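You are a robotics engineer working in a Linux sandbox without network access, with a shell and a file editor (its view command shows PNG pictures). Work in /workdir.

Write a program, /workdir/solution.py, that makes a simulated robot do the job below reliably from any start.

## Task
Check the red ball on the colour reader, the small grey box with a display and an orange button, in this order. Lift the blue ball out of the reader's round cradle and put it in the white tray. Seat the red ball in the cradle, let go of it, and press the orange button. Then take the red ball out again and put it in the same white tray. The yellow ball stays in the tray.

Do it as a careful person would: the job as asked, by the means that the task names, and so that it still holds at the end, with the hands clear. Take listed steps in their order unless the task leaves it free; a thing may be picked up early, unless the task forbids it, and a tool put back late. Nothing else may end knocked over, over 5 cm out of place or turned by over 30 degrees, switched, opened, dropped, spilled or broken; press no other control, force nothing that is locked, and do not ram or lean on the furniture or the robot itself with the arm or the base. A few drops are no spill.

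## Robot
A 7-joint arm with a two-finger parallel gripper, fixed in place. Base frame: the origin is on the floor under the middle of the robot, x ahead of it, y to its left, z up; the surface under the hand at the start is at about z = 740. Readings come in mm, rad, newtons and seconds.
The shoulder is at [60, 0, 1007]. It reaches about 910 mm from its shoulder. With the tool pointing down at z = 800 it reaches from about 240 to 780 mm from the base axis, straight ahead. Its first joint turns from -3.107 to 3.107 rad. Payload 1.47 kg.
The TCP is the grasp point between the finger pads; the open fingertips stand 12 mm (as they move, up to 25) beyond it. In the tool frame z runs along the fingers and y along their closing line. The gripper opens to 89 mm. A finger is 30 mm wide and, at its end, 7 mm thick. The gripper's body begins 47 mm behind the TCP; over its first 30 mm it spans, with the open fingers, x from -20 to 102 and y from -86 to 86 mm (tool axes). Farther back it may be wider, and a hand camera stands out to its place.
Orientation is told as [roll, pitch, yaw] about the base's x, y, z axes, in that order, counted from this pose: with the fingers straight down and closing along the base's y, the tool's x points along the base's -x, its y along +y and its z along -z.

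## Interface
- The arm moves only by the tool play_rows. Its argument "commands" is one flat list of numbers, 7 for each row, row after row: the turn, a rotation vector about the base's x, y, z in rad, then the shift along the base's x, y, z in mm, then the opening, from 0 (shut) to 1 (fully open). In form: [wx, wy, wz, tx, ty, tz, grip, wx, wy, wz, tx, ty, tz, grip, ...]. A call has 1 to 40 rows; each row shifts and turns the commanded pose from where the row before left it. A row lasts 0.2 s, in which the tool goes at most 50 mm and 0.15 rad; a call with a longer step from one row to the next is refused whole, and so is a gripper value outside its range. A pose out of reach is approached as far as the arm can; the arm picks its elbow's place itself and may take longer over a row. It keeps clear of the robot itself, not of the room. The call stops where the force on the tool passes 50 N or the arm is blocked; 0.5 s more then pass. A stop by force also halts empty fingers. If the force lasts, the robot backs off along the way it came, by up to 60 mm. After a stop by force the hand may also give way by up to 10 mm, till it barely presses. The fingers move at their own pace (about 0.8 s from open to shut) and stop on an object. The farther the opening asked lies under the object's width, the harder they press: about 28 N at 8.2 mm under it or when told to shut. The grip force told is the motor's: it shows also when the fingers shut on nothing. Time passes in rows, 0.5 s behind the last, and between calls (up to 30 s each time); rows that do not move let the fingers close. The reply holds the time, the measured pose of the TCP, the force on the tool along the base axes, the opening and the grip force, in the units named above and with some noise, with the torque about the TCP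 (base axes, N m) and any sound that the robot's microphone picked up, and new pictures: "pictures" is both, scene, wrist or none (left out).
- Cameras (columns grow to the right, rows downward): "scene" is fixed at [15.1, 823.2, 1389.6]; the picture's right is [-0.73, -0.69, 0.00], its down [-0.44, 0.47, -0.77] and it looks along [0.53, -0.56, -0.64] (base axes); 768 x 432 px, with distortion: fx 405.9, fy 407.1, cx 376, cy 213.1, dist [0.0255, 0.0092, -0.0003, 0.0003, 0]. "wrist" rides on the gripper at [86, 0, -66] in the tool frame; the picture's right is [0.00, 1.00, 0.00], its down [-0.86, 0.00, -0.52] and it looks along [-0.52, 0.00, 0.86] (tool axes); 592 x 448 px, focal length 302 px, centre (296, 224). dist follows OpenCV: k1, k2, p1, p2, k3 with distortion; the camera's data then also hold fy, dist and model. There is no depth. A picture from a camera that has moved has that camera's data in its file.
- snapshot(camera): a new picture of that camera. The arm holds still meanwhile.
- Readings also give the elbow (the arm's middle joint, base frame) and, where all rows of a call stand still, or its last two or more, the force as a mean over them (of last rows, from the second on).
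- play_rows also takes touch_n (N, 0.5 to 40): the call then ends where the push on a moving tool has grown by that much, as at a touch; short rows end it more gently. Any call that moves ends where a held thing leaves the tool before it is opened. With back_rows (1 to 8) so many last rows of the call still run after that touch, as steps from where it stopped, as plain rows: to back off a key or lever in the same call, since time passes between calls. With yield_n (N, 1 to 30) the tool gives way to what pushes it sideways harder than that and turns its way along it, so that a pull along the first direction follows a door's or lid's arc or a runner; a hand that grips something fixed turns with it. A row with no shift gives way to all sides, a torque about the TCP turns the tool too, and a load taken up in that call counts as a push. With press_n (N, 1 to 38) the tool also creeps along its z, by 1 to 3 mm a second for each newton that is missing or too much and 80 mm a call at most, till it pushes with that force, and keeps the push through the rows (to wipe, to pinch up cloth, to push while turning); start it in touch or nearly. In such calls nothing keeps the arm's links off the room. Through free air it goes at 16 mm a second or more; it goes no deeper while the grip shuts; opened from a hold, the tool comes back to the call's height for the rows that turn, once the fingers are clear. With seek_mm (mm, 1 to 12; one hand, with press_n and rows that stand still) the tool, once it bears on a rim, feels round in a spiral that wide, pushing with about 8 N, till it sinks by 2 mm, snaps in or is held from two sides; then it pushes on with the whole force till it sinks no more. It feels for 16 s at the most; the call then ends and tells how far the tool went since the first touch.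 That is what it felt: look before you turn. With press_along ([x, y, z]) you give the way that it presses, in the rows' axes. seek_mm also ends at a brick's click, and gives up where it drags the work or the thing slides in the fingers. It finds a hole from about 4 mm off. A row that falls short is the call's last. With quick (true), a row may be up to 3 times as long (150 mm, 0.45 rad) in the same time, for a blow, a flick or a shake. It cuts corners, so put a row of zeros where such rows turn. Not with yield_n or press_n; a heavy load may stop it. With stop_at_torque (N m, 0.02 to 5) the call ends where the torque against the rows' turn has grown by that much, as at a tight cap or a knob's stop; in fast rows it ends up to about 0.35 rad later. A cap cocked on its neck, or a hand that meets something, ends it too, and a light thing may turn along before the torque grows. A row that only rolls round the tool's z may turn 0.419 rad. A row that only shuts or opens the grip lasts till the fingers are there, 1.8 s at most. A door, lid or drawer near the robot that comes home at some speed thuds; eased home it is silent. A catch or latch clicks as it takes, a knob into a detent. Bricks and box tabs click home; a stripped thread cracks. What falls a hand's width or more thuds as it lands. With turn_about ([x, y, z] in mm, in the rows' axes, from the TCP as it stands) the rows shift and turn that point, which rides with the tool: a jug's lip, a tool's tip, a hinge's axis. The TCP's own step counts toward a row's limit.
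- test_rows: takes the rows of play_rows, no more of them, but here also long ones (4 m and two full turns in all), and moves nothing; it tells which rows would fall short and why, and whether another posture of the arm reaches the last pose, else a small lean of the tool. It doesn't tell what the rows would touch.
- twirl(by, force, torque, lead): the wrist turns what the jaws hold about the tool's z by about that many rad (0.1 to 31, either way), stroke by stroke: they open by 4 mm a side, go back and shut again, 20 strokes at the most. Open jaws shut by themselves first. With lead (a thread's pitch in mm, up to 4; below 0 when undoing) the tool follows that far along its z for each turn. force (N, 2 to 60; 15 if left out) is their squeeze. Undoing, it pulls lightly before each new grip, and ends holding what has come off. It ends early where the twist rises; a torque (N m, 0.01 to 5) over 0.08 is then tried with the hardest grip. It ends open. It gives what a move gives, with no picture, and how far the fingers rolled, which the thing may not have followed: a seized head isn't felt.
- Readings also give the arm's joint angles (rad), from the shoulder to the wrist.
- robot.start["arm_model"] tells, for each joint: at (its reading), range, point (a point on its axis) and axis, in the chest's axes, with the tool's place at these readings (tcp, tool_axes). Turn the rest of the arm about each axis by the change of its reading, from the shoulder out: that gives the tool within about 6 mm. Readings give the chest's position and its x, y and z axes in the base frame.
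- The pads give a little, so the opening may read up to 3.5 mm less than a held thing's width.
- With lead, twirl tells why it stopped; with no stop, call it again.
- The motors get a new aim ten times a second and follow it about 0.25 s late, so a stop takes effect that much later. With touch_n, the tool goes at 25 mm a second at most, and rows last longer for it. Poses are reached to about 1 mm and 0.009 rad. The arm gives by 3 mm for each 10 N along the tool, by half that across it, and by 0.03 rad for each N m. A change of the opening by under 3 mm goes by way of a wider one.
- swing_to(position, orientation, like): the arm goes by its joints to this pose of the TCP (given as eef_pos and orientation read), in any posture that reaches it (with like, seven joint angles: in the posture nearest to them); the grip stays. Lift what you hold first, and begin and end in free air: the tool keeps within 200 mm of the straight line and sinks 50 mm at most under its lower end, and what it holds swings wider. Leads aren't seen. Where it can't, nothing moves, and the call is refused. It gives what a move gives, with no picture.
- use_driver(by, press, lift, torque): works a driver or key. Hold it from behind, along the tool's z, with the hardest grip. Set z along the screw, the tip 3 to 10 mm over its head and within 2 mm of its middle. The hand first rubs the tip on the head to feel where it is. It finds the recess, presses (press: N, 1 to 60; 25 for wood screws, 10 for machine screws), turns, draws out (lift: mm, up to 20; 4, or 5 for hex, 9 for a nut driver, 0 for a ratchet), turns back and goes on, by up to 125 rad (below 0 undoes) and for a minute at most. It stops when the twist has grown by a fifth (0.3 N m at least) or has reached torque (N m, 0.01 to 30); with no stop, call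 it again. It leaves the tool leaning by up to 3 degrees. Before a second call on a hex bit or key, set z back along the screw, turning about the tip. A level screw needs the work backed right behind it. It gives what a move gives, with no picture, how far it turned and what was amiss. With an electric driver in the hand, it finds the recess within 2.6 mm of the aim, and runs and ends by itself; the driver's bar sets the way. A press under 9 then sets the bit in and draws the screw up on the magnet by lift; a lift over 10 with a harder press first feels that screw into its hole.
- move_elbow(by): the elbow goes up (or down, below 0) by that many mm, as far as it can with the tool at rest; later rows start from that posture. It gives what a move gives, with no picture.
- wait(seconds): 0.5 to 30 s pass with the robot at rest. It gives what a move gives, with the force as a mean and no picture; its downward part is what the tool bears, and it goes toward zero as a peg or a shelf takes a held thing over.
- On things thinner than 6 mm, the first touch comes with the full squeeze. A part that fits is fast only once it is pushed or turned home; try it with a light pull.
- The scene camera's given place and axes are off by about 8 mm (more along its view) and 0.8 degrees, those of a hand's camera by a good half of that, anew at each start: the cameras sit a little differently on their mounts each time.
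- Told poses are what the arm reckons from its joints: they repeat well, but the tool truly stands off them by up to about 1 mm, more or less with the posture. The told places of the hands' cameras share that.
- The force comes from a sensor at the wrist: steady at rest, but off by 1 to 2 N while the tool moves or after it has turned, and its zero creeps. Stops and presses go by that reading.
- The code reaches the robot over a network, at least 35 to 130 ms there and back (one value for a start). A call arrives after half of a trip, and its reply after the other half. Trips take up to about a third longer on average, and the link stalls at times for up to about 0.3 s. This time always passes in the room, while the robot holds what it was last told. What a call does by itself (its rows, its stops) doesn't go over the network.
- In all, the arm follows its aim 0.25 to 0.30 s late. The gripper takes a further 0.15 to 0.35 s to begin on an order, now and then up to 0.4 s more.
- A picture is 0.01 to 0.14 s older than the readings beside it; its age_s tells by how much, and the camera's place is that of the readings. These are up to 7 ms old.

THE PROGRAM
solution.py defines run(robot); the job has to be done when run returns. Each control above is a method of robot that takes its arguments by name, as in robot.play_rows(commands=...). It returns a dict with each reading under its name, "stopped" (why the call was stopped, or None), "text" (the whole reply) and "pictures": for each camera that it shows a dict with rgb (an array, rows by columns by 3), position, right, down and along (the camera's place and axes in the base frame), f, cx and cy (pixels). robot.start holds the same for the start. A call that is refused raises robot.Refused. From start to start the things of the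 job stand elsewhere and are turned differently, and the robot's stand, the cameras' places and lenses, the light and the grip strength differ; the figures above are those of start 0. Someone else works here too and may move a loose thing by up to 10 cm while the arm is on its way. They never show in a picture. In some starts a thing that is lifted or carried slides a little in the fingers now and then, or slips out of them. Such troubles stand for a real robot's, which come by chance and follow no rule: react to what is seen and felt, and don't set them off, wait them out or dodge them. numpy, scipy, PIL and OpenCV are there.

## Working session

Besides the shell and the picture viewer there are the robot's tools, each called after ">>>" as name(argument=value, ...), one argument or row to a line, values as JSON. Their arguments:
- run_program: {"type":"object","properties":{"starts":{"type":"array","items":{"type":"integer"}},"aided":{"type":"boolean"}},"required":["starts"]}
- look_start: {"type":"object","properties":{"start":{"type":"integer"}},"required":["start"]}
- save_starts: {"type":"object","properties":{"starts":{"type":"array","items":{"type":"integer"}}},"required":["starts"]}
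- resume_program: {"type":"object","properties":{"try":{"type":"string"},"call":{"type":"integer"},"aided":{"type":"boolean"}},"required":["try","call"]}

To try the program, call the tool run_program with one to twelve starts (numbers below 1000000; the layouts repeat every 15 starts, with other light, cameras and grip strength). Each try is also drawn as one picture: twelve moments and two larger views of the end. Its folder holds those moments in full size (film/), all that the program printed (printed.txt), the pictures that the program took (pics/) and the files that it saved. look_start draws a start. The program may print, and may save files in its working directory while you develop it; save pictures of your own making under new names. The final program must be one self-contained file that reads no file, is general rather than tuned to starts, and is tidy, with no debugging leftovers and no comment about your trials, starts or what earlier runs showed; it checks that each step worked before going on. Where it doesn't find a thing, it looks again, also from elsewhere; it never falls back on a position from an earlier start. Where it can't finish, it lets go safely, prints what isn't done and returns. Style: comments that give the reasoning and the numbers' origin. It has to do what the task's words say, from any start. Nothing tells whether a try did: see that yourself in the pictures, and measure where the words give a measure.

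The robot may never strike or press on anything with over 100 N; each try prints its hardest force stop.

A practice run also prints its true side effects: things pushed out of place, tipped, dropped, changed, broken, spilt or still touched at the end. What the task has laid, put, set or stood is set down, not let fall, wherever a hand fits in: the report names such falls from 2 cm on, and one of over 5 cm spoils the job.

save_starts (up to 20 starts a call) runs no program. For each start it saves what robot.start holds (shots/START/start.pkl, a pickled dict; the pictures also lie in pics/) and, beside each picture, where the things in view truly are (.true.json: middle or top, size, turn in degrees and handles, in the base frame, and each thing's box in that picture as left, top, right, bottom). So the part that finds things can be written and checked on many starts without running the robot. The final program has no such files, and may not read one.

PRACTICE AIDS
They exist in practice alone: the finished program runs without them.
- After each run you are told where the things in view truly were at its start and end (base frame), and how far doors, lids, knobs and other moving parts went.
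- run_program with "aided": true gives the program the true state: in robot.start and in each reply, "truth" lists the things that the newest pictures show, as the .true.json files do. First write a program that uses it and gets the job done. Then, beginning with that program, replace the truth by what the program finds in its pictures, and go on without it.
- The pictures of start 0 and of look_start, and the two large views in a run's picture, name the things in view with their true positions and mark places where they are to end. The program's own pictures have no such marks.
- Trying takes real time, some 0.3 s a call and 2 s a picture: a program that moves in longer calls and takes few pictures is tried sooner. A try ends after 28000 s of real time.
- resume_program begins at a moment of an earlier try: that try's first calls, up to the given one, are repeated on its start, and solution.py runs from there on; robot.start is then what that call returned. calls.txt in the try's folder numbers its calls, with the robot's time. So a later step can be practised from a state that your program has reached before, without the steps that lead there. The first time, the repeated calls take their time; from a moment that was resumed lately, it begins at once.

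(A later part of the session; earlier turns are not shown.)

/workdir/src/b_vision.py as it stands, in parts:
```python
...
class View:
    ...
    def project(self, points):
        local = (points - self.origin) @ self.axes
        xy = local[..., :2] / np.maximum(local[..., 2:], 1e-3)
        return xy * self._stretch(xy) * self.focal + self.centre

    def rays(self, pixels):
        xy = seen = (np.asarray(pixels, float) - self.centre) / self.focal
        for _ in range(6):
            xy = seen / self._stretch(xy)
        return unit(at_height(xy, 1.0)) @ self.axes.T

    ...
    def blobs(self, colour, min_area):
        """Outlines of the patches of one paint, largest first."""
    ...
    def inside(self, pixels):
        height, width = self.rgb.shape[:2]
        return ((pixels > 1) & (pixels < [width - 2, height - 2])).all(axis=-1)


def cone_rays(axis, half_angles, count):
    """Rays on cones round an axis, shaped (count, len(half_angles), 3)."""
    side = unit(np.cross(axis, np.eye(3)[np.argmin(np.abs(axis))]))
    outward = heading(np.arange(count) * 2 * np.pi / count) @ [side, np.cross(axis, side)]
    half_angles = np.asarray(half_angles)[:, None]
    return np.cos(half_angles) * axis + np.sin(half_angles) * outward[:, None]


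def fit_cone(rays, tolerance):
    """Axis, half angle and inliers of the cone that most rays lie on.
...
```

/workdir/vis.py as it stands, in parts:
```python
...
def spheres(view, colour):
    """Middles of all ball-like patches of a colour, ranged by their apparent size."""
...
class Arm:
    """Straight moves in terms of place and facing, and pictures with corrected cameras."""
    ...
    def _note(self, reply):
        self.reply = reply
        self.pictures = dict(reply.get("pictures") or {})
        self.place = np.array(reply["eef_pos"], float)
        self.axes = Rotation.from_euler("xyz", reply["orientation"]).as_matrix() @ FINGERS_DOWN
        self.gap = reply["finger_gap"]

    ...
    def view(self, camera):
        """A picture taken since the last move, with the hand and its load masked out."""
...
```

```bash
open('/workdir/src/d_job.py','w').write(s)
E
cat > src/z_dev.py <<'E'


_run = run
def run(robot):
    import pickle, sys
    log = []
    class P:
        start = robot.start; Refused = robot.Refused
        def __getattr__(s, n):
            def f(**k):
                o = getattr(robot, n)(**k)
                fr = sys._getframe(1); st = []
                while fr and fr.f_code.co_name != 'attempt':
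                    st.append(fr.f_code.co_name); fr = fr.f_back
                arm = sys._getframe(1).f_locals['self']
                tag = '<'.join(x for x in st if x not in ('_play', '<lambda>'))[:70]
                T = {t['name'][:3] + t['name'][-1]: [int(x) for x in t.get('centre', t.get('top'))] for t in o.get('truth', []) if t['name'] in ('red ball', 'blue ball', 'balls tray', 'colour reader cradle', 'yellow ball')} if o.get('pictures') else ''
                print(len(log) + 1, tag, k.get('camera', ''), o.get('time'), o.get('eef_pos'), 'F', o.get('wrist_force'), 'gap', o.get('finger_gap'), o.get('grip_force'), (o.get('stopped') or '')[:90], o.get('heard', ''), T or '', file=open('log.txt', 'a'))
                log.append((tag, o, arm.fixes, arm.asked_gap))
                return o
            return f
    try:
        _run(P())
    finally:
        pickle.dump((robot.start, log), open('log.pkl', 'wb'))
E
cat > build.sh <<'E'
cd /workdir; cat src/a_head.py src/b_vision.py src/c_arm.py src/d_job.py > vis.py
grep -v '#DEV' vis.py > solution.py
if [ "$1" = dev ]; then cat src/z_dev.py >> solution.py; fi
python3 -m py_compile solution.py
E
sh build.sh dev; cat > t3.py <<'E'
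import pickle,glob,json,time
from vis import *
from t1 import H,hand
np.set_printoptions(precision=1,suppress=True,linewidth=200)
for f in sorted(glob.glob('runs/004*/log.pkl'))+['runs/003_start0/log.pkl']:
    L=pickle.load(open(f,'rb'));S=[]
    for tag,o in L[:5]:
        for c,p in o['pictures'].items():
            v=View(p,np.zeros(6))
            for n in(*BALLS,'button'):
                m=find_button(v) if n=='button' else find_ball(v,n)
                if m is not None: S.append(Sighting(c,p,n,H.get(n,BUTTON_Z-1),(m-v.origin)@v.axes))
    fx=calibrate(S);tags=[t for t,o in L];i=tags.index('press');out=[]
    for j in(2,4,i-2,i,i+1,i+2):
        o=L[j][1];v=View(o['pictures']['wrist'],fx['wrist']);hand(v,o);c={t['name']:t for t in o['truth']}['colour reader cradle']
        w=read_display(v,Frame(np.array(c['top'][:2]),np.radians(c['yaw'])));out.append(f"{w}:"+'/'.join('%.2f'%x for x in read_display.scores.values()))
    print(*out)
st={}
for i in range(60):
    s=pickle.load(open(f'shots/{i}/start.pkl','rb'))
    for c in('scene','wrist'):
        T={}
        for t in json.load(open(f'shots/{i}/pics/000_{c}.true.json'))['things']: T.setdefault(t['name'],t)
        tr=T['balls tray'];fr=Frame(np.array(tr['top'][:2]),np.radians(tr['yaw']))
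        T.setdefault('yellow ball',dict(centre=at_height(fr.to_base([66,18]),770)))
        v=View(s['pictures'][c],np.zeros(6))
        if c=='wrist':hand(v,s)
        for n in(*BALLS,'button'):
            t=np.array(T[n+' ball' if n!='button' else 'read button']['centre'])
            m=find_button(v) if n=='button' else find_ball(v,n)
            px=v.project(t);vis_=v.inside(px) and v.unhidden[int(px[1]),int(px[0])]
            k='ok' if m is not None and apart(on_level(v,m,t[2]),t)<60 else 'WRONG' if m is not None else 'miss' if vis_ else 'out'
            st.setdefault((c,n,k),[]).append(i)
            if n=='yellow' and k=='ok':
                y=on_level(v,m,770);g=find_tray(v,y)
                k='miss' if g is None else 'ok' if apart(g.xy-y[:2],fr.xy-t[:2])<7 and abs(wrap(2*(g.yaw-fr.yaw)))<.15 else 'WRONG'
                st.setdefault((c,'tray',k),[]).append(i)
for k in sorted(st):print(k,len(st[k]),st[k] if k[2] in('miss','WRONG') else '')
E
python3 t3.py
```

```text
OFF:0.86/0.39/0.42 OFF:0.85/0.41/0.42 OFF:0.83/0.37/0.34 busy:0.38/0.86/0.33 RED:0.34/0.32/0.81 RED:0.53/0.27/0.84
OFF:0.90/0.35/0.43 OFF:0.91/0.33/0.43 OFF:0.75/0.33/0.31 busy:0.35/0.81/0.32 RED:0.27/0.31/0.76 RED:0.55/0.30/0.90
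OFF:0.85/0.42/0.42 OFF:0.87/0.36/0.43 OFF:0.86/0.34/0.38 busy:0.37/0.86/0.31 RED:0.41/0.34/0.87 RED:0.58/0.30/0.85
OFF:0.88/0.36/0.44 OFF:0.91/0.37/0.43 OFF:0.84/0.34/0.37 busy:0.39/0.89/0.32 RED:0.42/0.25/0.81 RED:0.58/0.29/0.89
OFF:0.87/0.41/0.41 OFF:0.87/0.39/0.42 None:0.13/0.13/0.22 None:0.15/0.14/0.11 None:0.18/0.27/0.17 None:0.00/0.00/0.00
('scene', 'blue', 'ok') 60 
('scene', 'button', 'miss') 5 [5, 11, 16, 18, 38]
('scene', 'button', 'ok') 55 
('scene', 'red', 'ok') 60 
('scene', 'tray', 'miss') 34 [1, 3, 4, 7, 9, 10, 11, 13, 15, 17, 20, 22, 23, 24, 25, 27, 28, 29, 30, 32, 33, 35, 42, 43, 44, 46, 47, 48, 50, 51, 52, 55, 58, 59]
('scene', 'tray', 'ok') 26 
('scene', 'yellow', 'ok') 60 
('wrist', 'blue', 'ok') 55 
('wrist', 'blue', 'out') 5 
('wrist', 'button', 'miss') 3 [9, 14, 40]
('wrist', 'button', 'ok') 54 
('wrist', 'button', 'out') 3 
('wrist', 'red', 'ok') 56 
('wrist', 'red', 'out') 4 
('wrist', 'tray', 'miss') 12 [0, 9, 13, 15, 17, 18, 30, 31, 41, 43, 47, 59]
('wrist', 'tray', 'ok') 24 
('wrist', 'yellow', 'ok') 36 
('wrist', 'yellow', 'out') 24 
```

>>> run_program(
  starts=[1,2,4,5,6,7],
  aided=true,
)

```text
start 1: the program ran to its end; ended at 104 s after 59 calls; force stops 0; side effects: none; picture: runs/007_start1/film.png
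truly, at the start (base frame, mm): blue ball middle [587.0, 333.0, 788.0], turned -45.0 degrees; balls tray top [514.0, 534.0, 743.0], turned -110.0 degrees; red ball middle [734.0, 213.0, 766.0], turned -45.0 degrees; colour reader cradle top [587.0, 333.0, 762.0], turned -45.0 degrees; read button middle [563.0, 263.0, 764.0], slid to -0.0 (shut 0.0, open 2.0); colour reader middle [578.0, 324.0, 777.0], turned -45.0 degrees
truly, at the end (base frame, mm): blue ball middle [507.0, 531.0, 770.0], turned 25.0 degrees; balls tray top [514.0, 534.0, 743.0], turned -110.0 degrees; red ball middle [534.0, 590.0, 770.0], turned -47.0 degrees; colour reader cradle top [587.0, 333.0, 762.0], turned -45.0 degrees; read button middle [563.0, 263.0, 764.0], slid to -0.0 (shut 0.0, open 2.0); yellow ball middle [508.0, 466.0, 770.0], turned -110.0 degrees; balls tray middle [514.0, 534.0, 757.0], turned -110.0 degrees; colour reader middle [578.0, 324.0, 777.0], turned -45.0 degrees; spare mouse middle [770.0, 513.0, 758.0], turned -129.0 degrees; spare keyboard letter d key middle [755.0, 702.0, 829.0], slid to -0.0 (shut 0.0, open 4.0); spare keyboard letter s key middle [744.0, 717.0, 829.0], slid to -0.0 (shut 0.0, open 4.0); spare mouse second button middle [782.0, 485.0, 764.0], slid to -0.0 (shut 0.0, open 1.0); spare keyboard letter f key middle [767.0, 687.0, 829.0], slid to -0.0 (shut 0.0, open 4.0); spare keyboard letter x key middle [744.0, 706.0, 811.0], slid to -0.0 (shut 0.0, open 4.0); spare keyboard letter a key middle [732.0, 732.0, 829.0], slid to -0.0 (shut 0.0, open 4.0); spare keyboard letter c key middle [756.0, 691.0, 811.0], slid to -0.0 (shut 0.0, open 4.0)
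truly, parts that move: read button slides from 0 (shut) to 2 (open) mm: -0 at the start, -0 to 1.6 on the way, -0 at the end; spare mouse second button slides from 0 (shut) to 1 (open) mm: -0 at the start, -0 to -0 on the way, -0 at the end; spare mouse wheel turns from 0 (shut) to 360 (open) degrees: -0 at the start, -0 to -0 on the way, -0 at the end; spare mouse main button slides from 0 (shut) to 1 (open) mm: -0 at the start, -0 to -0 on the way, -0 at the end; main keyboard escape key slides from 0 (shut) to 4 (open) mm: -0 at the start, -0 to -0 on the way, -0 at the end; main keyboard grave key slides from 0 (shut) to 4 (open) mm: -0 at the start, -0 to -0 on the way, -0 at the end; spare monitor volume knob turns from 0 (shut) to 240 (open) degrees: 0 at the start, 0 to 0 on the way, 0 at the end; spare monitor screen turns from 0 (shut) to 14 (open) degrees: -0 at the start, -0 to -0 on the way, -0 at the end
The reader shows RED.
Done: the red ball was checked and lies in the tray with the blue and the yellow one.

start 2: the program ran to its end; ended at 88 s after 52 calls; force stops 0; side effects: none; picture: runs/007_start2/film.png
truly, at the start (base frame, mm): blue ball middle [516.0, 262.0, 788.0], turned -45.0 degrees; balls tray top [415.0, 526.0, 743.0], turned -41.0 degrees; red ball middle [663.0, 143.0, 766.0], turned -45.0 degrees; colour reader cradle top [516.0, 262.0, 762.0], turned -45.0 degrees; read button middle [492.0, 193.0, 764.0], slid to -0.0 (shut 0.0, open 2.0); main keyboard first control key middle [641.0, -23.0, 757.0], slid to -0.0 (shut 0.0, open 4.0); main keyboard first shift key middle [658.0, -11.0, 757.0], slid to -0.0 (shut 0.0, open 4.0); main keyboard first system key middle [662.0, -34.0, 757.0], slid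 to -0.0 (shut 0.0, open 4.0); main keyboard caps lock key middle [663.0, 8.0, 757.0], slid to -0.0 (shut 0.0, open 4.0); main keyboard tab key middle [670.0, 26.0, 757.0], slid to -0.0 (shut 0.0, open 4.0); main keyboard first alt key middle [682.0, -46.0, 757.0], slid to -0.0 (shut 0.0, open 4.0); main keyboard letter z key middle [685.0, -26.0, 757.0], slid to -0.0 (shut 0.0, open 4.0); main keyboard grave key middle [676.0, 45.0, 757.0], slid to -0.0 (shut 0.0, open 4.0); main keyboard letter a key middle [686.0, -4.0, 757.0], slid to -0.0 (shut 0.0, open 4.0); main keyboard letter q key middle [691.0, 15.0, 757.0], slid to -0.0 (shut 0.0, open 4.0); main keyboard digit one key middle [692.0, 36.0, 757.0], slid to -0.0 (shut 0.0, open 4.0)
truly, at the end (base frame, mm): blue ball middle [516.0, 262.0, 788.0], turned -45.0 degrees; balls tray top [415.0, 526.0, 743.0], turned -41.0 degrees; red ball middle [663.0, 143.0, 766.0], turned -45.0 degrees; colour reader cradle top [516.0, 262.0, 762.0], turned -45.0 degrees; read button middle [492.0, 193.0, 764.0], slid to -0.0 (shut 0.0, open 2.0); yellow ball middle [476.0, 495.0, 770.0], turned -41.0 degrees; balls tray middle [415.0, 526.0, 757.0], turned -41.0 degrees; colour reader middle [507.0, 253.0, 777.0], turned -45.0 degrees; spare mouse middle [699.0, 443.0, 758.0], turned -129.0 degrees; spare mouse second button middle [711.0, 414.0, 764.0], slid to -0.0 (shut 0.0, open 1.0); spare mouse wheel middle [721.0, 425.0, 764.0], turned to -0.0 degrees (shut 0.0, open 360.0); spare mouse main button middle [730.0, 437.0, 764.0], slid to -0.0 (shut 0.0, open 1.0); spare keyboard space key middle [703.0, 586.0, 794.0], slid to -0.0 (shut 0.0, open 4.0); spare monitor screen middle [750.0, 514.0, 1083.0], turned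 to -0.0 degrees (shut 0.0, open 14.0); spare keyboard second alt key middle [745.0, 531.0, 794.0], slid to -0.0 (shut 0.0, open 4.0); spare keyboard second system key middle [759.0, 512.0, 794.0], slid to -0.0 (shut 0.0, open 4.0)
truly, parts that move: read button slides from 0 (shut) to 2 (open) mm: -0 at the start, -0 to -0 on the way, -0 at the end; main keyboard first control key slides from 0 (shut) to 4 (open) mm: -0 at the start, -0 to -0 on the way, -0 at the end; main keyboard first shift key slides from 0 (shut) to 4 (open) mm: -0 at the start, -0 to -0 on the way, -0 at the end; main keyboard first system key slides from 0 (shut) to 4 (open) mm: -0 at the start, -0 to -0 on the way, -0 at the end; main keyboard caps lock key slides from 0 (shut) to 4 (open) mm: -0 at the start, -0 to -0 on the way, -0 at the end; main keyboard tab key slides from 0 (shut) to 4 (open) mm: -0 at the start, -0 to -0 on the way, -0 at the end; main keyboard first alt key slides from 0 (shut) to 4 (open) mm: -0 at the start, -0 to -0 on the way, -0 at the end; main keyboard letter z key slides from 0 (shut) to 4 (open) mm: -0 at the start, -0 to -0 on the way, -0 at the end
Trying again: a move ended early (out of reach).
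Trying again: a move ended early (out of reach).
Trying again: a move ended early (out of reach).
Trying again: a move ended early (out of reach).
Trying again: a move ended early (out of reach).
Stopped: a move ended early (out of reach). Not done: find the reader and the tray; put the blue ball in the tray; seat the red ball in the cradle; press the orange button; put the red ball in the tray; see all three balls in the tray.

start 4: the program ran to its end; ended at 104 s after 59 calls; force stops 0; side effects: none; picture: runs/007_start4/film.png
truly, at the start (base frame, mm): blue ball middle [516.0, 262.0, 788.0], turned -45.0 degrees; balls tray top [437.0, 480.0, 743.0], turned -61.0 degrees; red ball middle [663.0, 143.0, 766.0], turned -45.0 degrees; colour reader cradle top [516.0, 262.0, 762.0], turned -45.0 degrees; read button middle [492.0, 193.0, 764.0], slid to -0.0 (shut 0.0, open 2.0); colour reader middle [507.0, 253.0, 777.0], turned -45.0 degrees; yellow ball middle [484.0, 431.0, 770.0], turned -61.0 degrees; main keyboard first control key middle [641.0, -23.0, 757.0], slid to -0.0 (shut 0.0, open 4.0); main keyboard grave key middle [676.0, 45.0, 757.0], slid to -0.0 (shut 0.0, open 4.0); main keyboard tab key middle [670.0, 26.0, 757.0], slid to -0.0 (shut 0.0, open 4.0); main keyboard caps lock key middle [663.0, 8.0, 757.0], slid to -0.0 (shut 0.0, open 4.0)
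truly, at the end (base frame, mm): blue ball middle [425.0, 467.0, 770.0], turned -83.0 degrees; balls tray top [437.0, 480.0, 743.0], turned -61.0 degrees; red ball middle [408.0, 530.0, 770.0], turned 74.0 degrees; colour reader cradle top [516.0, 262.0, 762.0], turned -45.0 degrees; read button middle [492.0, 193.0, 764.0], slid to -0.0 (shut 0.0, open 2.0); yellow ball middle [485.0, 431.0, 770.0], turned -61.0 degrees; balls tray middle [437.0, 480.0, 757.0], turned -61.0 degrees; colour reader middle [507.0, 253.0, 777.0], turned -45.0 degrees; spare keyboard letter w key middle [675.0, 654.0, 847.0], slid to -0.0 (shut 0.0, open 4.0); spare keyboard letter s key middle [673.0, 646.0, 829.0], slid to -0.0 (shut 0.0, open 4.0); spare keyboard letter e key middle [687.0, 639.0, 847.0], slid to -0.0 (shut 0.0, open 4.0); spare keyboard letter a key middle [661.0, 662.0, 829.0], slid to -0.0 (shut 0.0, open 4.0); spare keyboard letter q key middle [664.0, 669.0, 847.0], slid to -0.0 (shut 0.0, open 4.0); spare keyboard letter d key middle [684.0, 631.0, 829.0], slid to -0.0 (shut 0.0, open 4.0); spare keyboard digit three key middle [686.0, 651.0, 865.0], slid to -0.0 (shut 0.0, open 4.0); spare keyboard letter z key middle [662.0, 650.0, 811.0], slid to -0.0 (shut 0.0, open 4.0)
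truly, parts that move: read button slides from 0 (shut) to 2 (open) mm: -0 at the start, -0 to -0 on the way, -0 at the end; main keyboard first control key slides from 0 (shut) to 4 (open) mm: -0 at the start, -0 to -0 on the way, -0 at the end; main keyboard grave key slides from 0 (shut) to 4 (open) mm: -0 at the start, -0 to -0 on the way, -0 at the end; main keyboard tab key slides from 0 (shut) to 4 (open) mm: -0 at the start, -0 to -0 on the way, -0 at the end; main keyboard caps lock key slides from 0 (shut) to 4 (open) mm: -0 at the start, -0 to -0 on the way, -0 at the end; spare mouse second button slides from 0 (shut) to 1 (open) mm: -0 at the start, -0 to -0 on the way, -0 at the end; spare mouse wheel turns from 0 (shut) to 360 (open) degrees: -0 at the start, -0 to -0 on the way, -0 at the end; main keyboard escape key slides from 0 (shut) to 4 (open) mm: -0 at the start, -0 to -0 on the way, -0 at the end
The reader shows RED.
Done: the red ball was checked and lies in the tray with the blue and the yellow one.

start 5: the program ran to its end; ended at 204 s after 163 calls; force stops 0; side effects: none; picture: runs/007_start5/film.png
truly, at the start (base frame, mm): blue ball middle [551.0, 368.0, 788.0], turned -45.0 degrees; balls tray top [370.0, 622.0, 743.0], turned -13.0 degrees; red ball middle [699.0, 249.0, 766.0], turned -45.0 degrees; colour reader cradle top [551.0, 368.0, 762.0], turned -45.0 degrees; read button middle [527.0, 299.0, 764.0], slid to -0.0 (shut 0.0, open 2.0); main keyboard first control key middle [676.0, 83.0, 757.0], slid to -0.0 (shut 0.0, open 4.0); main keyboard first system key middle [697.0, 72.0, 757.0], slid to -0.0 (shut 0.0, open 4.0); main keyboard first shift key middle [694.0, 95.0, 757.0],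 slid to -0.0 (shut 0.0, open 4.0); main keyboard first alt key middle [718.0, 60.0, 757.0], slid to -0.0 (shut 0.0, open 4.0); main keyboard caps lock key middle [699.0, 114.0, 757.0], slid to -0.0 (shut 0.0, open 4.0); main keyboard letter z key middle [721.0, 80.0, 757.0], slid to -0.0 (shut 0.0, open 4.0); main keyboard letter a key middle [722.0, 102.0, 757.0], slid to -0.0 (shut 0.0, open 4.0); main keyboard letter x key middle [737.0, 71.0, 757.0], slid to -0.0 (shut 0.0, open 4.0); main keyboard tab key middle [706.0, 132.0, 757.0], slid to -0.0 (shut 0.0, open 4.0); main keyboard letter s key middle [738.0, 92.0, 757.0], slid to -0.0 (shut 0.0, open 4.0); main keyboard letter c key middle [754.0, 62.0, 757.0], slid to -0.0 (shut 0.0, open 4.0)
truly, at the end (base frame, mm): blue ball middle [376.0, 616.0, 770.0], turned -46.0 degrees; balls tray top [370.0, 622.0, 743.0], turned -13.0 degrees; red ball middle [551.0, 371.0, 788.0], turned -36.0 degrees; colour reader cradle top [554.0, 372.0, 762.0], turned -45.0 degrees; read button middle [529.0, 303.0, 764.0], slid to -0.0 (shut 0.0, open 2.0); colour reader middle [545.0, 363.0, 777.0], turned -45.0 degrees; programming lead square plug middle [772.0, 454.0, 745.0], turned 138.0 degrees; spare mouse second button middle [747.0, 520.0, 764.0], slid to -0.0 (shut 0.0, open 1.0); spare mouse wheel middle [756.0, 531.0, 764.0], turned to -0.0 degrees (shut 0.0, open 360.0); spare mouse middle [735.0, 549.0, 758.0], turned -129.0 degrees; main keyboard escape key middle [724.0, 174.0, 757.0], slid to -0.0 (shut 0.0, open 4.0); main keyboard grave key middle [711.0, 151.0, 757.0], slid to -0.0 (shut 0.0, open 4.0); spare mouse main button middle [765.0, 543.0, 764.0], slid to -0.0 (shut 0.0, open 1.0); yellow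 ball middle [439.0, 625.0, 770.0], turned -13.0 degrees; main keyboard tab key middle [706.0, 132.0, 757.0], slid to -0.0 (shut 0.0, open 4.0); main keyboard digit one key middle [727.0, 142.0, 757.0], slid to -0.0 (shut 0.0, open 4.0)
truly, parts that move: read button slides from 0 (shut) to 2 (open) mm: -0 at the start, -0 to 1.6 on the way, -0 at the end; main keyboard first control key slides from 0 (shut) to 4 (open) mm: -0 at the start, -0 to -0 on the way, -0 at the end; main keyboard first system key slides from 0 (shut) to 4 (open) mm: -0 at the start, -0 to -0 on the way, -0 at the end; main keyboard first shift key slides from 0 (shut) to 4 (open) mm: -0 at the start, -0 to -0 on the way, -0 at the end; main keyboard first alt key slides from 0 (shut) to 4 (open) mm: -0 at the start, -0 to -0 on the way, -0 at the end; main keyboard caps lock key slides from 0 (shut) to 4 (open) mm: -0 at the start, -0 to -0 on the way, -0 at the end; main keyboard letter z key slides from 0 (shut) to 4 (open) mm: -0 at the start, -0 to -0 on the way, -0 at the end; main keyboard letter a key slides from 0 (shut) to 4 (open) mm: -0 at the start, -0 to -0 on the way, -0 at the end
The reader shows RED.
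Trying again: the tray doesn't stay put.
Trying again: the tray doesn't stay put.
Trying again: the tray doesn't stay put.
Trying again: the tray doesn't stay put.
Trying again: the tray doesn't stay put.
Stopped: the tray doesn't stay put. Not done: put the red ball in the tray; see all three balls in the tray.

start 6: the program ran to its end; ended at 110 s after 59 calls; force stops 0; side effects: none; picture: runs/007_start6/film.png
truly, at the start (base frame, mm): blue ball middle [551.0, 297.0, 788.0], turned -45.0 degrees; balls tray top [428.0, 625.0, 743.0], turned -79.0 degrees; red ball middle [699.0, 178.0, 766.0], turned -45.0 degrees; colour reader cradle top [551.0, 297.0, 762.0], turned -45.0 degrees; read button middle [527.0, 228.0, 764.0], slid to -0.0 (shut 0.0, open 2.0); yellow ball middle [459.0, 564.0, 770.0], turned -79.0 degrees; colour reader middle [543.0, 288.0, 777.0], turned -45.0 degrees; balls tray middle [428.0, 625.0, 757.0], turned -79.0 degrees
truly, at the end (base frame, mm): blue ball middle [414.0, 618.0, 770.0], turned -102.0 degrees; balls tray top [428.0, 626.0, 743.0], turned -79.0 degrees; red ball middle [418.0, 684.0, 770.0], turned 67.0 degrees; colour reader cradle top [552.0, 297.0, 762.0], turned -45.0 degrees; read button middle [528.0, 228.0, 764.0], slid to -0.0 (shut 0.0, open 2.0); yellow ball middle [459.0, 564.0, 770.0], turned -79.0 degrees; balls tray middle [428.0, 626.0, 757.0], turned -79.0 degrees; spare keyboard first alt key middle [696.0, 676.0, 794.0], slid to -0.0 (shut 0.0, open 4.0); spare keyboard space key middle [738.0, 621.0, 794.0], slid to -0.0 (shut 0.0, open 4.0); motor cable second plug middle [469.0, 914.0, 744.0], turned 141.0 degrees; colour reader middle [543.0, 288.0,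 777.0], turned -45.0 degrees; link lead middle [373.0, 962.0, 813.0]; spare monitor screen middle [785.0, 550.0, 1083.0], turned to -0.0 degrees (shut 0.0, open 14.0); spare mouse middle [735.0, 478.0, 758.0], turned -129.0 degrees; spare keyboard second alt key middle [780.0, 566.0, 794.0], slid to -0.0 (shut 0.0, open 4.0); spare mouse second button middle [747.0, 450.0, 764.0], slid to -0.0 (shut 0.0, open 1.0)
truly, parts that move: read button slides from 0 (shut) to 2 (open) mm: -0 at the start, -0 to 1.5 on the way, -0 at the end; spare mouse second button slides from 0 (shut) to 1 (open) mm: -0 at the start, -0 to -0 on the way, -0 at the end; spare mouse wheel turns from 0 (shut) to 360 (open) degrees: -0 at the start, -0 to -0 on the way, -0 at the end; main keyboard escape key slides from 0 (shut) to 4 (open) mm: -0 at the start, -0 to -0 on the way, -0 at the end; main keyboard grave key slides from 0 (shut) to 4 (open) mm: -0 at the start, -0 to -0 on the way, -0 at the end; spare mouse main button slides from 0 (shut) to 1 (open) mm: -0 at the start, -0 to -0 on the way, -0 at the end; main keyboard tab key slides from 0 (shut) to 4 (open) mm: -0 at the start, -0 to -0 on the way, -0 at the end; main keyboard digit one key slides from 0 (shut) to 4 (open) mm: -0 at the start, -0 to -0 on the way, -0 at the end
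The reader shows RED.
Done: the red ball was checked and lies in the tray with the blue and the yellow one.

start 7: the program ran to its end; ended at 103 s after 44 calls; force stops 0; side effects: none; picture: runs/007_start7/film.png
truly, at the start (base frame, mm): blue ball middle [551.0, 297.0, 788.0], turned -45.0 degrees; balls tray top [314.0, 521.0, 743.0], turned 168.0 degrees; red ball middle [699.0, 178.0, 766.0], turned -45.0 degrees; colour reader cradle top [551.0, 297.0, 762.0], turned -45.0 degrees; read button middle [527.0, 228.0, 764.0], slid to -0.0 (shut 0.0, open 2.0); yellow ball middle [245.0, 516.0, 770.0], turned 168.0 degrees; balls tray middle [314.0, 521.0, 757.0], turned 168.0 degrees
truly, at the end (base frame, mm): blue ball middle [552.0, 298.0, 788.0], turned -46.0 degrees; balls tray top [314.0, 521.0, 743.0], turned 168.0 degrees; red ball middle [699.0, 178.0, 766.0], turned -45.0 degrees; colour reader cradle top [552.0, 297.0, 762.0], turned -45.0 degrees; read button middle [528.0, 228.0, 764.0], slid to -0.0 (shut 0.0, open 2.0); colour reader middle [543.0, 288.0, 777.0], turned -45.0 degrees; programming lead square plug middle [772.0, 383.0, 745.0], turned 138.0 degrees; spare mouse second button middle [747.0, 450.0, 764.0], slid to -0.0 (shut 0.0, open 1.0); spare mouse wheel middle [756.0, 460.0, 764.0], turned to -0.0 degrees (shut 0.0, open 360.0); main keyboard escape key middle [724.0, 104.0, 757.0], slid to -0.0 (shut 0.0, open 4.0); spare mouse middle [735.0, 478.0, 758.0], turned -129.0 degrees; main keyboard grave key middle [711.0, 80.0, 757.0], slid to -0.0 (shut 0.0, open 4.0); spare mouse main button middle [765.0, 472.0, 764.0], slid to -0.0 (shut 0.0, open 1.0); sensor cable plug middle [820.0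, 365.0, 743.0], turned 55.0 degrees; main keyboard function one key middle [757.0, 85.0, 757.0], slid to -0.0 (shut 0.0, open 4.0); balls tray middle [314.0, 521.0, 757.0], turned 168.0 degrees
truly, parts that move: read button slides from 0 (shut) to 2 (open) mm: -0 at the start, -0 to -0 on the way, -0 at the end; spare mouse second button slides from 0 (shut) to 1 (open) mm: -0 at the start, -0 to -0 on the way, -0 at the end; spare mouse wheel turns from 0 (shut) to 360 (open) degrees: -0 at the start, -0 to -0 on the way, -0 at the end; main keyboard escape key slides from 0 (shut) to 4 (open) mm: -0 at the start, -0 to -0 on the way, -0 at the end; spare mouse main button slides from 0 (shut) to 1 (open) mm: -0 at the start, -0 to -0 on the way, -0 at the end; main keyboard grave key slides from 0 (shut) to 4 (open) mm: -0 at the start, -0 to -0 on the way, -0 at the end; spare monitor volume knob turns from 0 (shut) to 240 (open) degrees: 0 at the start, 0 to 0 on the way, 0 at the end; main keyboard function one key slides from 0 (shut) to 4 (open) mm: -0 at the start, -0 to -0 on the way, -0 at the end
Trying again: the blue ball met no support.
Trying again: the blue ball met no support.
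Trying again: the blue ball met no support.
Trying again: the blue ball met no support.
Trying again: the blue ball met no support.
Stopped: the blue ball met no support. Not done: put the blue ball in the tray; seat the red ball in the cradle; press the orange button; put the red ball in the tray; see all three balls in the tray.
```

```bash
cd /workdir; cat > lg.sh <<'E'
# usage: lg.sh run from to
sed -n "$2,$3p" /workdir/runs/$1/log.txt | sed "s/stopped in row/SIR/;s/: the force on the tool changed by as much as was asked; the commanded [a-z]*//;s/, /,/g;s/'//g;s/<put_in_tray//;s/<survey//" | cut -c1-${4:-200}
E
sh lg.sh 007_start2 1 14 110; echo; sh lg.sh 007_start7 9 16 170; echo; sh lg.sh 007_start5 48 58 180; python3 - <<'E'
import pickle
s,L=pickle.load(open('/workdir/runs/007_start2/log.pkl','rb'))
for t,o,*_ in L[:14]:
    if t.startswith('move'):print(o['eef_pos'],o['orientation'],o['joint angles'],o['elbow'])
s,L=pickle.load(open('/workdir/runs/007_start7/log.pkl','rb'))
for t,o,*_ in L[9:16]:
    if t.startswith('feel<set'):print(o['text']);break
E
```

```text
1 move<travel  3.0 [522.4,281.4,960.6] F [0.2,-0.2,0.4] gap 88.9 0.0   
2 view wrist None None F None gap None None   {blul: [516,262,788],baly: [415,526,757],redl: [663,143,766],col
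3 move<travel  6.5 [506.8,261.0,989.4] F [-0.3,-0.1,0.1] gap 88.9 0.0   
4 view wrist None None F None gap None None   {blul: [516,262,788],baly: [415,526,743],redl: [663,143,766],col
5 move<travel  9.7 [509.0,270.0,889.4] F [-0.5,0.0,0.5] gap 88.9 0.0   
6 view wrist None None F None gap None None   {blul: [516,262,788],baly: [415,526,757],redl: [663,143,766],col
7 move<travel<look_from  12.3 [466.3,429.5,944.9] F [-0.7,0.3,0.7] gap 88.9 0.0   
8 view scene None None F None gap None None   {blul: [516,262,788],baly: [415,526,757],redl: [663,143,766],col
9 view wrist None None F None gap None None   {blul: [516,262,788],baly: [415,526,757],redl: [663,143,766],col
10 move<travel  18.2 [514.9,263.8,959.3] F [0.0,-0.2,0.4] gap 88.9 0.0   
11 view wrist None None F None gap None None   {blul: [516,262,788],baly: [415,526,743],redl: [663,143,766],co
12 move<travel  21.5 [514.7,263.4,990.8] F [-0.3,-0.1,0.2] gap 88.9 0.1   
13 view wrist None None F None gap None None   {blul: [516,262,788],baly: [415,526,743],redl: [663,143,766],co
14 move<travel  24.9 [515.2,263.5,889.5] F [-0.4,-0.3,0.8] gap 88.9 0.1   

9 fingers<pick  17.0 [234.9,487.2,960.4] F [0.4,0.4,-0.5] gap 72.0 0.0   
10 move<travel<pick  20.4 [551.5,296.5,890.7] F [0.1,0.6,-0.6] gap 72.0 0.0   
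11 view<pick wrist None None F None gap None None   {blul: [551,297,788],baly: [314,521,757],redl: [699,178,766],cole: [551,297,762]}
12 move<pick  21.7 [551.7,297.9,851.4] F [0.2,0.5,-0.5] gap 72.0 0.0   
13 view<pick wrist None None F None gap None None   {blul: [551,297,788],baly: [314,521,757],redl: [699,178,766],cole: [551,297,762]}
14 feel<pick  24.5 [551.5,295.8,798.8] F [0.0,0.3,-0.1] gap 72.0 0.1   
15 fingers<pick  26.1 [551.5,295.9,799.1] F [0.0,0.2,0.4] gap 51.6 22.4   
16 move<rise<pick  27.7 [551.8,296.4,865.4] F [0.1,-0.1,-0.5] gap 51.6 22.0   

48 view<pick wrist None None F None gap None None   {blul: [376,616,770],baly: [370,622,743],redl: [552,369,788],cole: [552,368,762],yell: [439,625,770]}
49 feel<pick  88.0 [552.4,369.9,798.5] F [0.2,-0.1,0.1] gap 72.0 0.1   
50 fingers<pick  89.7 [552.1,370.6,798.2] F [0.0,0.4,0.3] gap 51.7 22.6   
51 move<rise<pick  91.3 [551.9,369.9,865.3] F [0.0,0.4,0.3] gap 51.7 22.6   
52 move<travel  96.6 [312.3,636.9,865.1] F [0.0,0.1,0.3] gap 51.7 22.1   
53 view<check_tray wrist None None F None gap None None   {blul: [376,616,770],baly: [370,622,757],redl: [311,637,855],cole: [552,368,762],yell: [439,625,770]}
54 view<views<locate_tray<check_tray scene None None F None gap None None   {blul: [376,616,770],baly: [370,622,757],redl: [311,637,855],cole: [552,368,762],yell: [439,625,770]}
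55 move<travel  99.3 [312.5,635.4,865.0] F [0.0,0.3,0.1] gap 51.7 22.2   
56 view<check_tray wrist None None F None gap None None   {blul: [376,616,770],baly: [370,622,757],redl: [311,635,855],cole: [552,368,762],yell: [439,625,770]}
57 view<views<locate_tray<check_tray scene None None F None gap None None   {blul: [376,616,770],baly: [370,622,757],redl: [311,635,855],cole: [552,368,762],yell: [439,625,770]}
58 move<travel  101.9 [312.3,635.4,865.1] F [0.2,0.0,0.1] gap 51.7 22.4   
[522.4, 281.4, 960.6] [0.002, -0.002, -0.197] [2.688, -0.546, -1.906, 1.731, -0.541, 1.258, -2.032] [232.2, -29.1, 1248.0]
[506.8, 261.0, 989.4] [-0.002, 0.0, -1.416] [2.697, -0.288, -2.049, 1.791, -0.269, 1.23, -1.004] [176.0, -3.9, 1281.0]
[509.0, 270.0, 889.4] [-0.002, -0.002, -2.602] [2.777, -0.456, -2.124, 1.925, -0.452, 1.014, 0.316] [218.9, -13.0, 1257.9]
[466.3, 429.5, 944.9] [-0.002, 0.005, -2.602] [3.06, -1.091, -1.58, 1.466, -1.094, 1.607, 0.852] [323.0, 30.9, 1142.0]
[514.9, 263.8, 959.3] [0.002, -0.002, 1.267] [2.525, -0.724, -1.662, 1.778, -0.738, 1.354, 2.901] [252.1, -71.2, 1223.2]
[514.7, 263.4, 990.8] [-0.002, -0.002, 2.464] [2.536, -0.909, -1.48, 1.695, -0.902, 1.566, 1.796] [277.2, -86.9, 1191.2]
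[515.2, 263.5, 889.5] [0.002, 0.0, -2.618] [2.536, -1.166, -1.515, 1.843, -1.168, 1.515, 0.714] [310.0, -108.9, 1124.9]
```

```bash
cd /workdir; sh lg.sh 007_start7 17 23 170; python3 - <<'E'
import pickle,numpy as np,cv2
for i in range(60):
    s=pickle.load(open(f'shots/{i}/start.pkl','rb'))
    if abs(s['joint angles'][2])>.8: print(i,s['eef_pos'],s['joint angles'],s['elbow'])
for n in (4,5):
  s,L=pickle.load(open(f'/workdir/runs/007_start{n}/log.pkl','rb'));print(n)
  for t,o,*_ in L[:56]:
    if t.startswith('move<travel'):print(o['eef_pos'],o['joint angles'],o['elbow'])
a=L[52][1]['pictures']['wrist']['rgb']
s,L=pickle.load(open(f'/workdir/runs/007_start7/log.pkl','rb'))
b=[o['pictures']['wrist']['rgb'] for t,o,*_ in L[16:26] if 'wrist' in (o.get('pictures') or {})]
cv2.imwrite('pics/z.png',np.hstack([a,b[0],b[1]])[...,::-1])
E
```

```text
17 move<travel  33.1 [309.1,525.5,865.4] F [0.0,0.1,-0.4] gap 51.6 27.5   
18 view<check_tray wrist None None F None gap None None   {blul: [310,526,863],baly: [314,521,757],redl: [699,178,766],cole: [551,297,762],yell: [245,516,770]}
19 feel<set_down  39.2 [309.8,524.6,774.1] F [0.4,0.0,0.1] gap 51.6 27.6   
20 move<rise<travel  41.8 [309.8,525.1,865.1] F [0.2,0.0,-0.2] gap 51.6 28.0   
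21 move<travel  42.8 [311.0,525.6,864.9] F [0.3,-0.2,0.1] gap 51.6 27.2   
22 view<check_tray wrist None None F None gap None None   {blul: [312,526,862],baly: [314,521,757],redl: [699,178,766],cole: [551,297,762],yell: [245,516,770]}
23 feel<set_down  49.0 [309.7,526.1,773.6] F [0.0,-0.3,-0.1] gap 51.6 27.7   
2 [432.3, -24.9, 1037.9] [1.328, -0.864, -0.965, 2.143, -0.675, 1.581, -2.578] [52.8, -208.1, 1219.9]
3 [458.3, -65.3, 987.6] [-1.702, -0.92, 1.141, 2.159, 0.81, 1.51, 2.299] [135.9, 212.0, 1202.1]
5 [460.5, -49.5, 1056.3] [-1.627, -0.799, 1.045, 2.0, 0.668, 1.606, 2.419] [115.9, 189.1, 1230.0]
10 [408.3, -36.6, 1089.2] [-1.421, -0.829, 0.833, 2.063, 0.581, 1.689, 2.436] [70.1, 196.1, 1231.1]
19 [448.2, 114.9, 1026.2] [1.679, -0.689, -1.068, 2.089, -0.597, 1.456, -2.335] [124.2, -161.1, 1248.9]
26 [431.5, 88.9, 1035.6] [1.525, -0.717, -0.962, 2.138, -0.571, 1.482, -2.382] [95.0, -171.9, 1248.1]
36 [508.5, 3.1, 1021.4] [1.581, -0.607, -1.267, 1.958, -0.585, 1.417, -2.665] [112.1, -154.1, 1256.9]
37 [468.5, 159.0, 1050.2] [1.724, -0.417, -1.136, 1.937, -0.382, 1.401, -2.45] [122.1, -90.0, 1284.2]
40 [453.7, -89.4, 992.0] [-1.745, -0.883, 1.136, 2.15, 0.777, 1.496, 2.26] [144.0, 201.0, 1209.9]
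42 [455.9, 80.3, 1017.1] [1.628, -0.744, -1.087, 2.108, -0.644, 1.463, -2.377] [116.9, -177.0, 1238.9]
44 [413.9, 70.2, 1063.3] [1.47, -0.784, -0.873, 2.119, -0.571, 1.588, -2.384] [81.1, -186.1, 1238.0]
45 [520.9, -31.9, 1016.1] [1.679, -0.829, -1.286, 1.899, -0.791, 1.55, -2.601] [132.0, -199.0, 1215.9]
50 [445.4, 125.2, 1030.0] [1.621, -0.602, -1.035, 2.089, -0.515, 1.414, -2.377] [113.1, -141.0, 1263.9]
51 [447.7, 116.5, 1020.0] [1.682, -0.689, -1.077, 2.105, -0.6, 1.438, -2.33] [124.9, -161.0, 1249.0]
54 [473.8, 12.9, 1010.1] [1.478, -0.702, -1.131, 2.098, -0.634, 1.426, -2.573] [91.9, -176.2, 1244.9]
4
[522.4, 264.4, 958.6] [1.274, 0.316, -0.855, 1.785, 0.258, 1.162, -2.587] [134.0, 107.0, 1275.0]
[511.4, 260.9, 991.1] [1.491, 0.311, -1.098, 1.77, 0.29, 1.243, -1.401] [115.8, 108.1, 1279.2]
[512.6, 263.5, 889.7] [1.571, 0.595, -1.211, 1.913, 0.623, 1.084, -0.424] [109.2, 178.9, 1239.0]
[462.5, 408.6, 960.2] [1.646, 0.641, -1.148, 1.571, 0.599, 1.321, -0.115] [92.9, 195.9, 1229.1]
[515.0, 261.7, 889.3] [1.517, 0.559, -1.154, 1.902, 0.586, 1.077, -0.668] [116.9, 170.2, 1244.0]
[425.2, 466.8, 864.6] [1.702, 0.824, -1.077, 1.611, 0.777, 1.183, 0.342] [75.1, 236.2, 1188.0]
[661.6, 142.8, 890.2] [0.937, 0.859, -1.056, 1.436, 0.757, 1.285, -0.305] [237.9, 165.1, 1179.0]
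[514.8, 262.6, 865.0] [1.478, 0.571, -1.089, 1.934, 0.602, 1.009, -0.672] [123.1, 174.3, 1241.0]
[491.4, 192.6, 864.4] [1.587, 0.412, -1.236, 2.154, 0.504, 0.915, -0.74] [106.9, 133.9, 1268.9]
[515.1, 262.1, 890.5] [1.484, 0.517, -1.101, 1.906, 0.532, 1.058, -0.634] [121.0, 161.0, 1250.1]
[408.3, 531.2, 865.2] [1.45, 0.768, -0.663, 1.388, 0.487, 1.152, -1.178] [120.1, 227.9, 1188.9]
5
[546.4, 381.3, 959.6] [-1.737, -0.92, 1.854, 1.293, 0.867, 1.522, 1.965] [150.2, 230.0, 1173.0]
[553.5, 367.7, 990.2] [-1.819, -0.801, 1.983, 1.243, 0.719, 1.524, 0.827] [162.1, 206.0, 1196.0]
[552.9, 369.8, 889.7] [-1.85, -0.782, 2.211, 1.452, 0.641, 1.232, -0.354] [163.9, 208.1, 1193.0]
[423.5, 600.4, 960.2] [-1.726, -0.937, 2.281, 0.909, 0.691, 1.4, 0.138] [139.1, 246.9, 1152.9]
[552.1, 368.0, 890.0] [-1.857, -0.752, 2.238, 1.48, 0.618, 1.201, -0.494] [163.1, 202.9, 1198.9]
[373.5, 616.4, 865.3] [-1.695, -1.049, 2.377, 0.925, 0.661, 1.368, 0.08] [130.0, 266.1, 1120.0]
[698.2, 248.8, 889.1] [-2.386, -1.03, 2.29, 0.932, 0.714, 1.428, -0.668] [283.3, 155.8, 1127.9]
[551.3, 368.7, 863.9] [-1.855, -0.789, 2.251, 1.504, 0.644, 1.157, -0.511] [164.1, 210.0, 1190.1]
[526.8, 299.2, 865.1] [-1.731, -0.63, 2.138, 1.81, 0.611, 1.045, -0.62] [135.1, 186.1, 1227.1]
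[551.2, 368.7, 889.4] [-1.826, -0.791, 2.178, 1.466, 0.663, 1.232, -0.518] [160.1, 211.1, 1192.0]
[312.3, 636.9, 865.1] [-1.51, -1.08, 2.201, 0.984, 0.808, 1.395, 0.873] [85.1, 275.0, 1118.1]
[312.5, 635.4, 865.0] [-1.511, -1.077, 2.203, 0.99, 0.812, 1.398, 0.867] [85.9, 274.8, 1118.9]
```

View /workdir/pics/z.png

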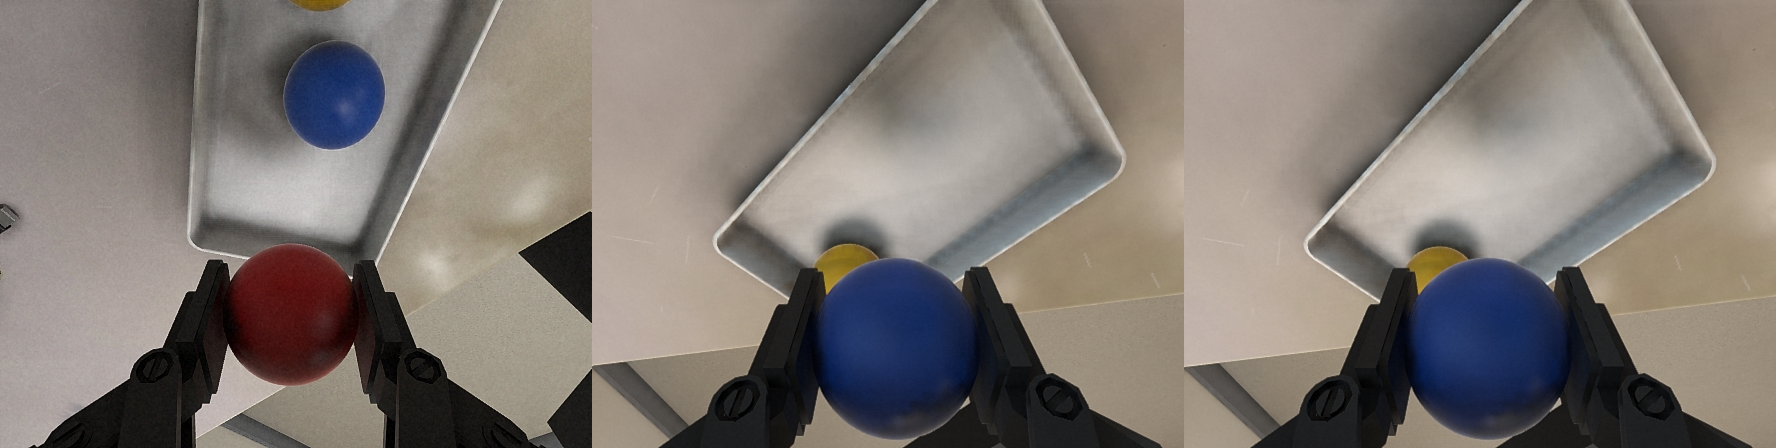

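```bash
cd /workdir; cat > util.py <<'E'
import pickle,glob,sys,time
from vis import *
np.set_printoptions(precision=1,suppress=True,linewidth=200)
class Fake:
    def __init__(s,start): s.start=start
def frames(run):
    """yields tag, camera, view, arm, truth"""
    s,L=pickle.load(open(run+'/log.pkl','rb'));a=Arm(Fake(s));a.fixes=L[-1][2]
    for i,(t,o,fx,g) in enumerate(L):
        if o.get('eef_pos') is not None: a._note(o)
        a.asked_gap=g
        for c,p in (o.get('pictures') or {}).items():
            a.pictures[c]=p
            T={x['name']:dict(x,centre=np.array(x.get('centre',x.get('top')))) for x in o.get('truth',[])}
            yield f'{i+1} {t}',c,a.view(c),a,T
E
cat > t4.py <<'E'
from util import *
for run in sorted(glob.glob('runs/007*')):
    k=0
    for t,c,v,a,T in frames(run):
        if c=='wrist' and a.holding and k<3:
            k+=1
            if k==1:print(run,np.degrees(a.fixes['wrist'][:3]),a.fixes['wrist'][3:])
            n=min(('red','blue'),key=lambda n:np.linalg.norm(T[n+' ball']['centre']-a.place) if n+' ball' in T else 1e9)
            print('  ',t,a.reply['grip_force'],'true',(T[n+' ball']['centre']-a.place)@a.axes,[(m-a.place)@a.axes for m in spheres(v,n)])
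E
python3 t4.py; grep -h "^[0-9]* fingers<pick" runs/007_start[1467]/log.txt | grep "gap 5" | cut -d']' -f3 | tr '\n' ' '
```

```text
runs/007_start1 [-0.2  0.1 -0.1] [0.7 1.1 1.6]
   18 view<check_tray<put_in_tray 22.4 true [ 0.5 -0.4 10.9] []
   32 view<seat_red 22.3 true [-0.6 -0.2 11.1] [array([-0.6, -0.8, 11.2])]
   53 view<check_tray<put_in_tray 27.5 true [ 0.5 -0.2  4.6] [array([-0. , -0.4,  4.7])]
runs/007_start4 [-0.6  0.  -0.4] [ 2.3  0.5 -1.7]
   18 view<check_tray<put_in_tray 22.7 true [-0.2 -0.1 11.6] []
   32 view<seat_red 22.4 true [ 0.4 -0.1 11. ] [array([ 0.1, -0.5, 11.5]), array([-1071.1,   292.5,   776.9])]
   53 view<check_tray<put_in_tray 27.5 true [-0.1 -0.3 11.2] []
runs/007_start5 [-0.2  0.1 -0. ] [ 1.9  1.3 -6.3]
   18 view<check_tray<put_in_tray 22.6 true [ 0.8 -0.1 10.3] []
   32 view<seat_red 22.3 true [-0.7  0.3 10.9] [array([-0.6, -0.1, 11. ])]
   53 view<check_tray<put_in_tray 22.1 true [-1.3 -0.1 10.1] [array([-1.6,  0.2, 10.5]), array([-2741.3,  -951.6,  2477.5])]
runs/007_start6 [-0.5 -0.1 -0.3] [ 0.6  1.6 -9.6]
   18 view<check_tray<put_in_tray 22.6 true [-1.3  0.2 11.2] []
   32 view<seat_red 22.2 true [-0.5  0.2 11. ] []
   53 view<check_tray<put_in_tray 22.5 true [ 0.1  0.5 11.1] [array([ 0.2,  0.4, 12. ])]
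runs/007_start7 [0.4 0.1 0.3] [-1.8  1.5  7.3]
   18 view<check_tray<put_in_tray 27.5 true [1.  0.1 2.4] []
   22 view<check_tray<put_in_tray 27.2 true [1.  0.3 2.9] []
   26 view<check_tray<put_in_tray 27.5 true [0.4 0.4 3. ] []
 gap 51.5 22.3     gap 51.5 22.3     gap 51.5 22.3     gap 51.6 22.9     gap 51.6 22.4     gap 51.6 27.4     gap 51.5 22.8     gap 51.5 22.9     gap 51.5 22.5     gap 51.6 22.4    
```

```bash
cd /workdir; cat > t4.py <<'E'
from util import *
ims=[]
for run,idx,n in (('runs/007_start1','18','blue'),('runs/007_start4','53','red'),('runs/007_start7','18','blue'),('runs/007_start6','32','red')):
    for t,c,v,a,T in frames(run):
        if t.split()[0]==idx:
            im=np.clip(v.rgb*1.8,0,255).astype(np.uint8)
            for o in v.blobs(n,40): im[o[:,1],o[:,0]]=(0,255,0)
            o=v.blobs(n,40)[0];o=o[v.inside(o)]
            ax,an,inl=fit_cone(v.rays(o),1.2/302)
            p=v.project(v.origin+cone_rays(ax,[an],72)[:,0]).round().astype(int);p=p[v.inside(p)];im[p[:,1],p[:,0]]=255
            print(len(o),inl.sum(),an*302)
            ims.append(im[230:,180:410])
cv2.imwrite('pics/z.png',cv2.resize(np.hstack(ims)[...,::-1],None,fx=1.6,fy=1.6))
E
python3 t4.py
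```

```text
504 186 66.26926107156471
515 224 64.56934365962634
504 168 72.96937753199826
484 197 60.849438214808224
```

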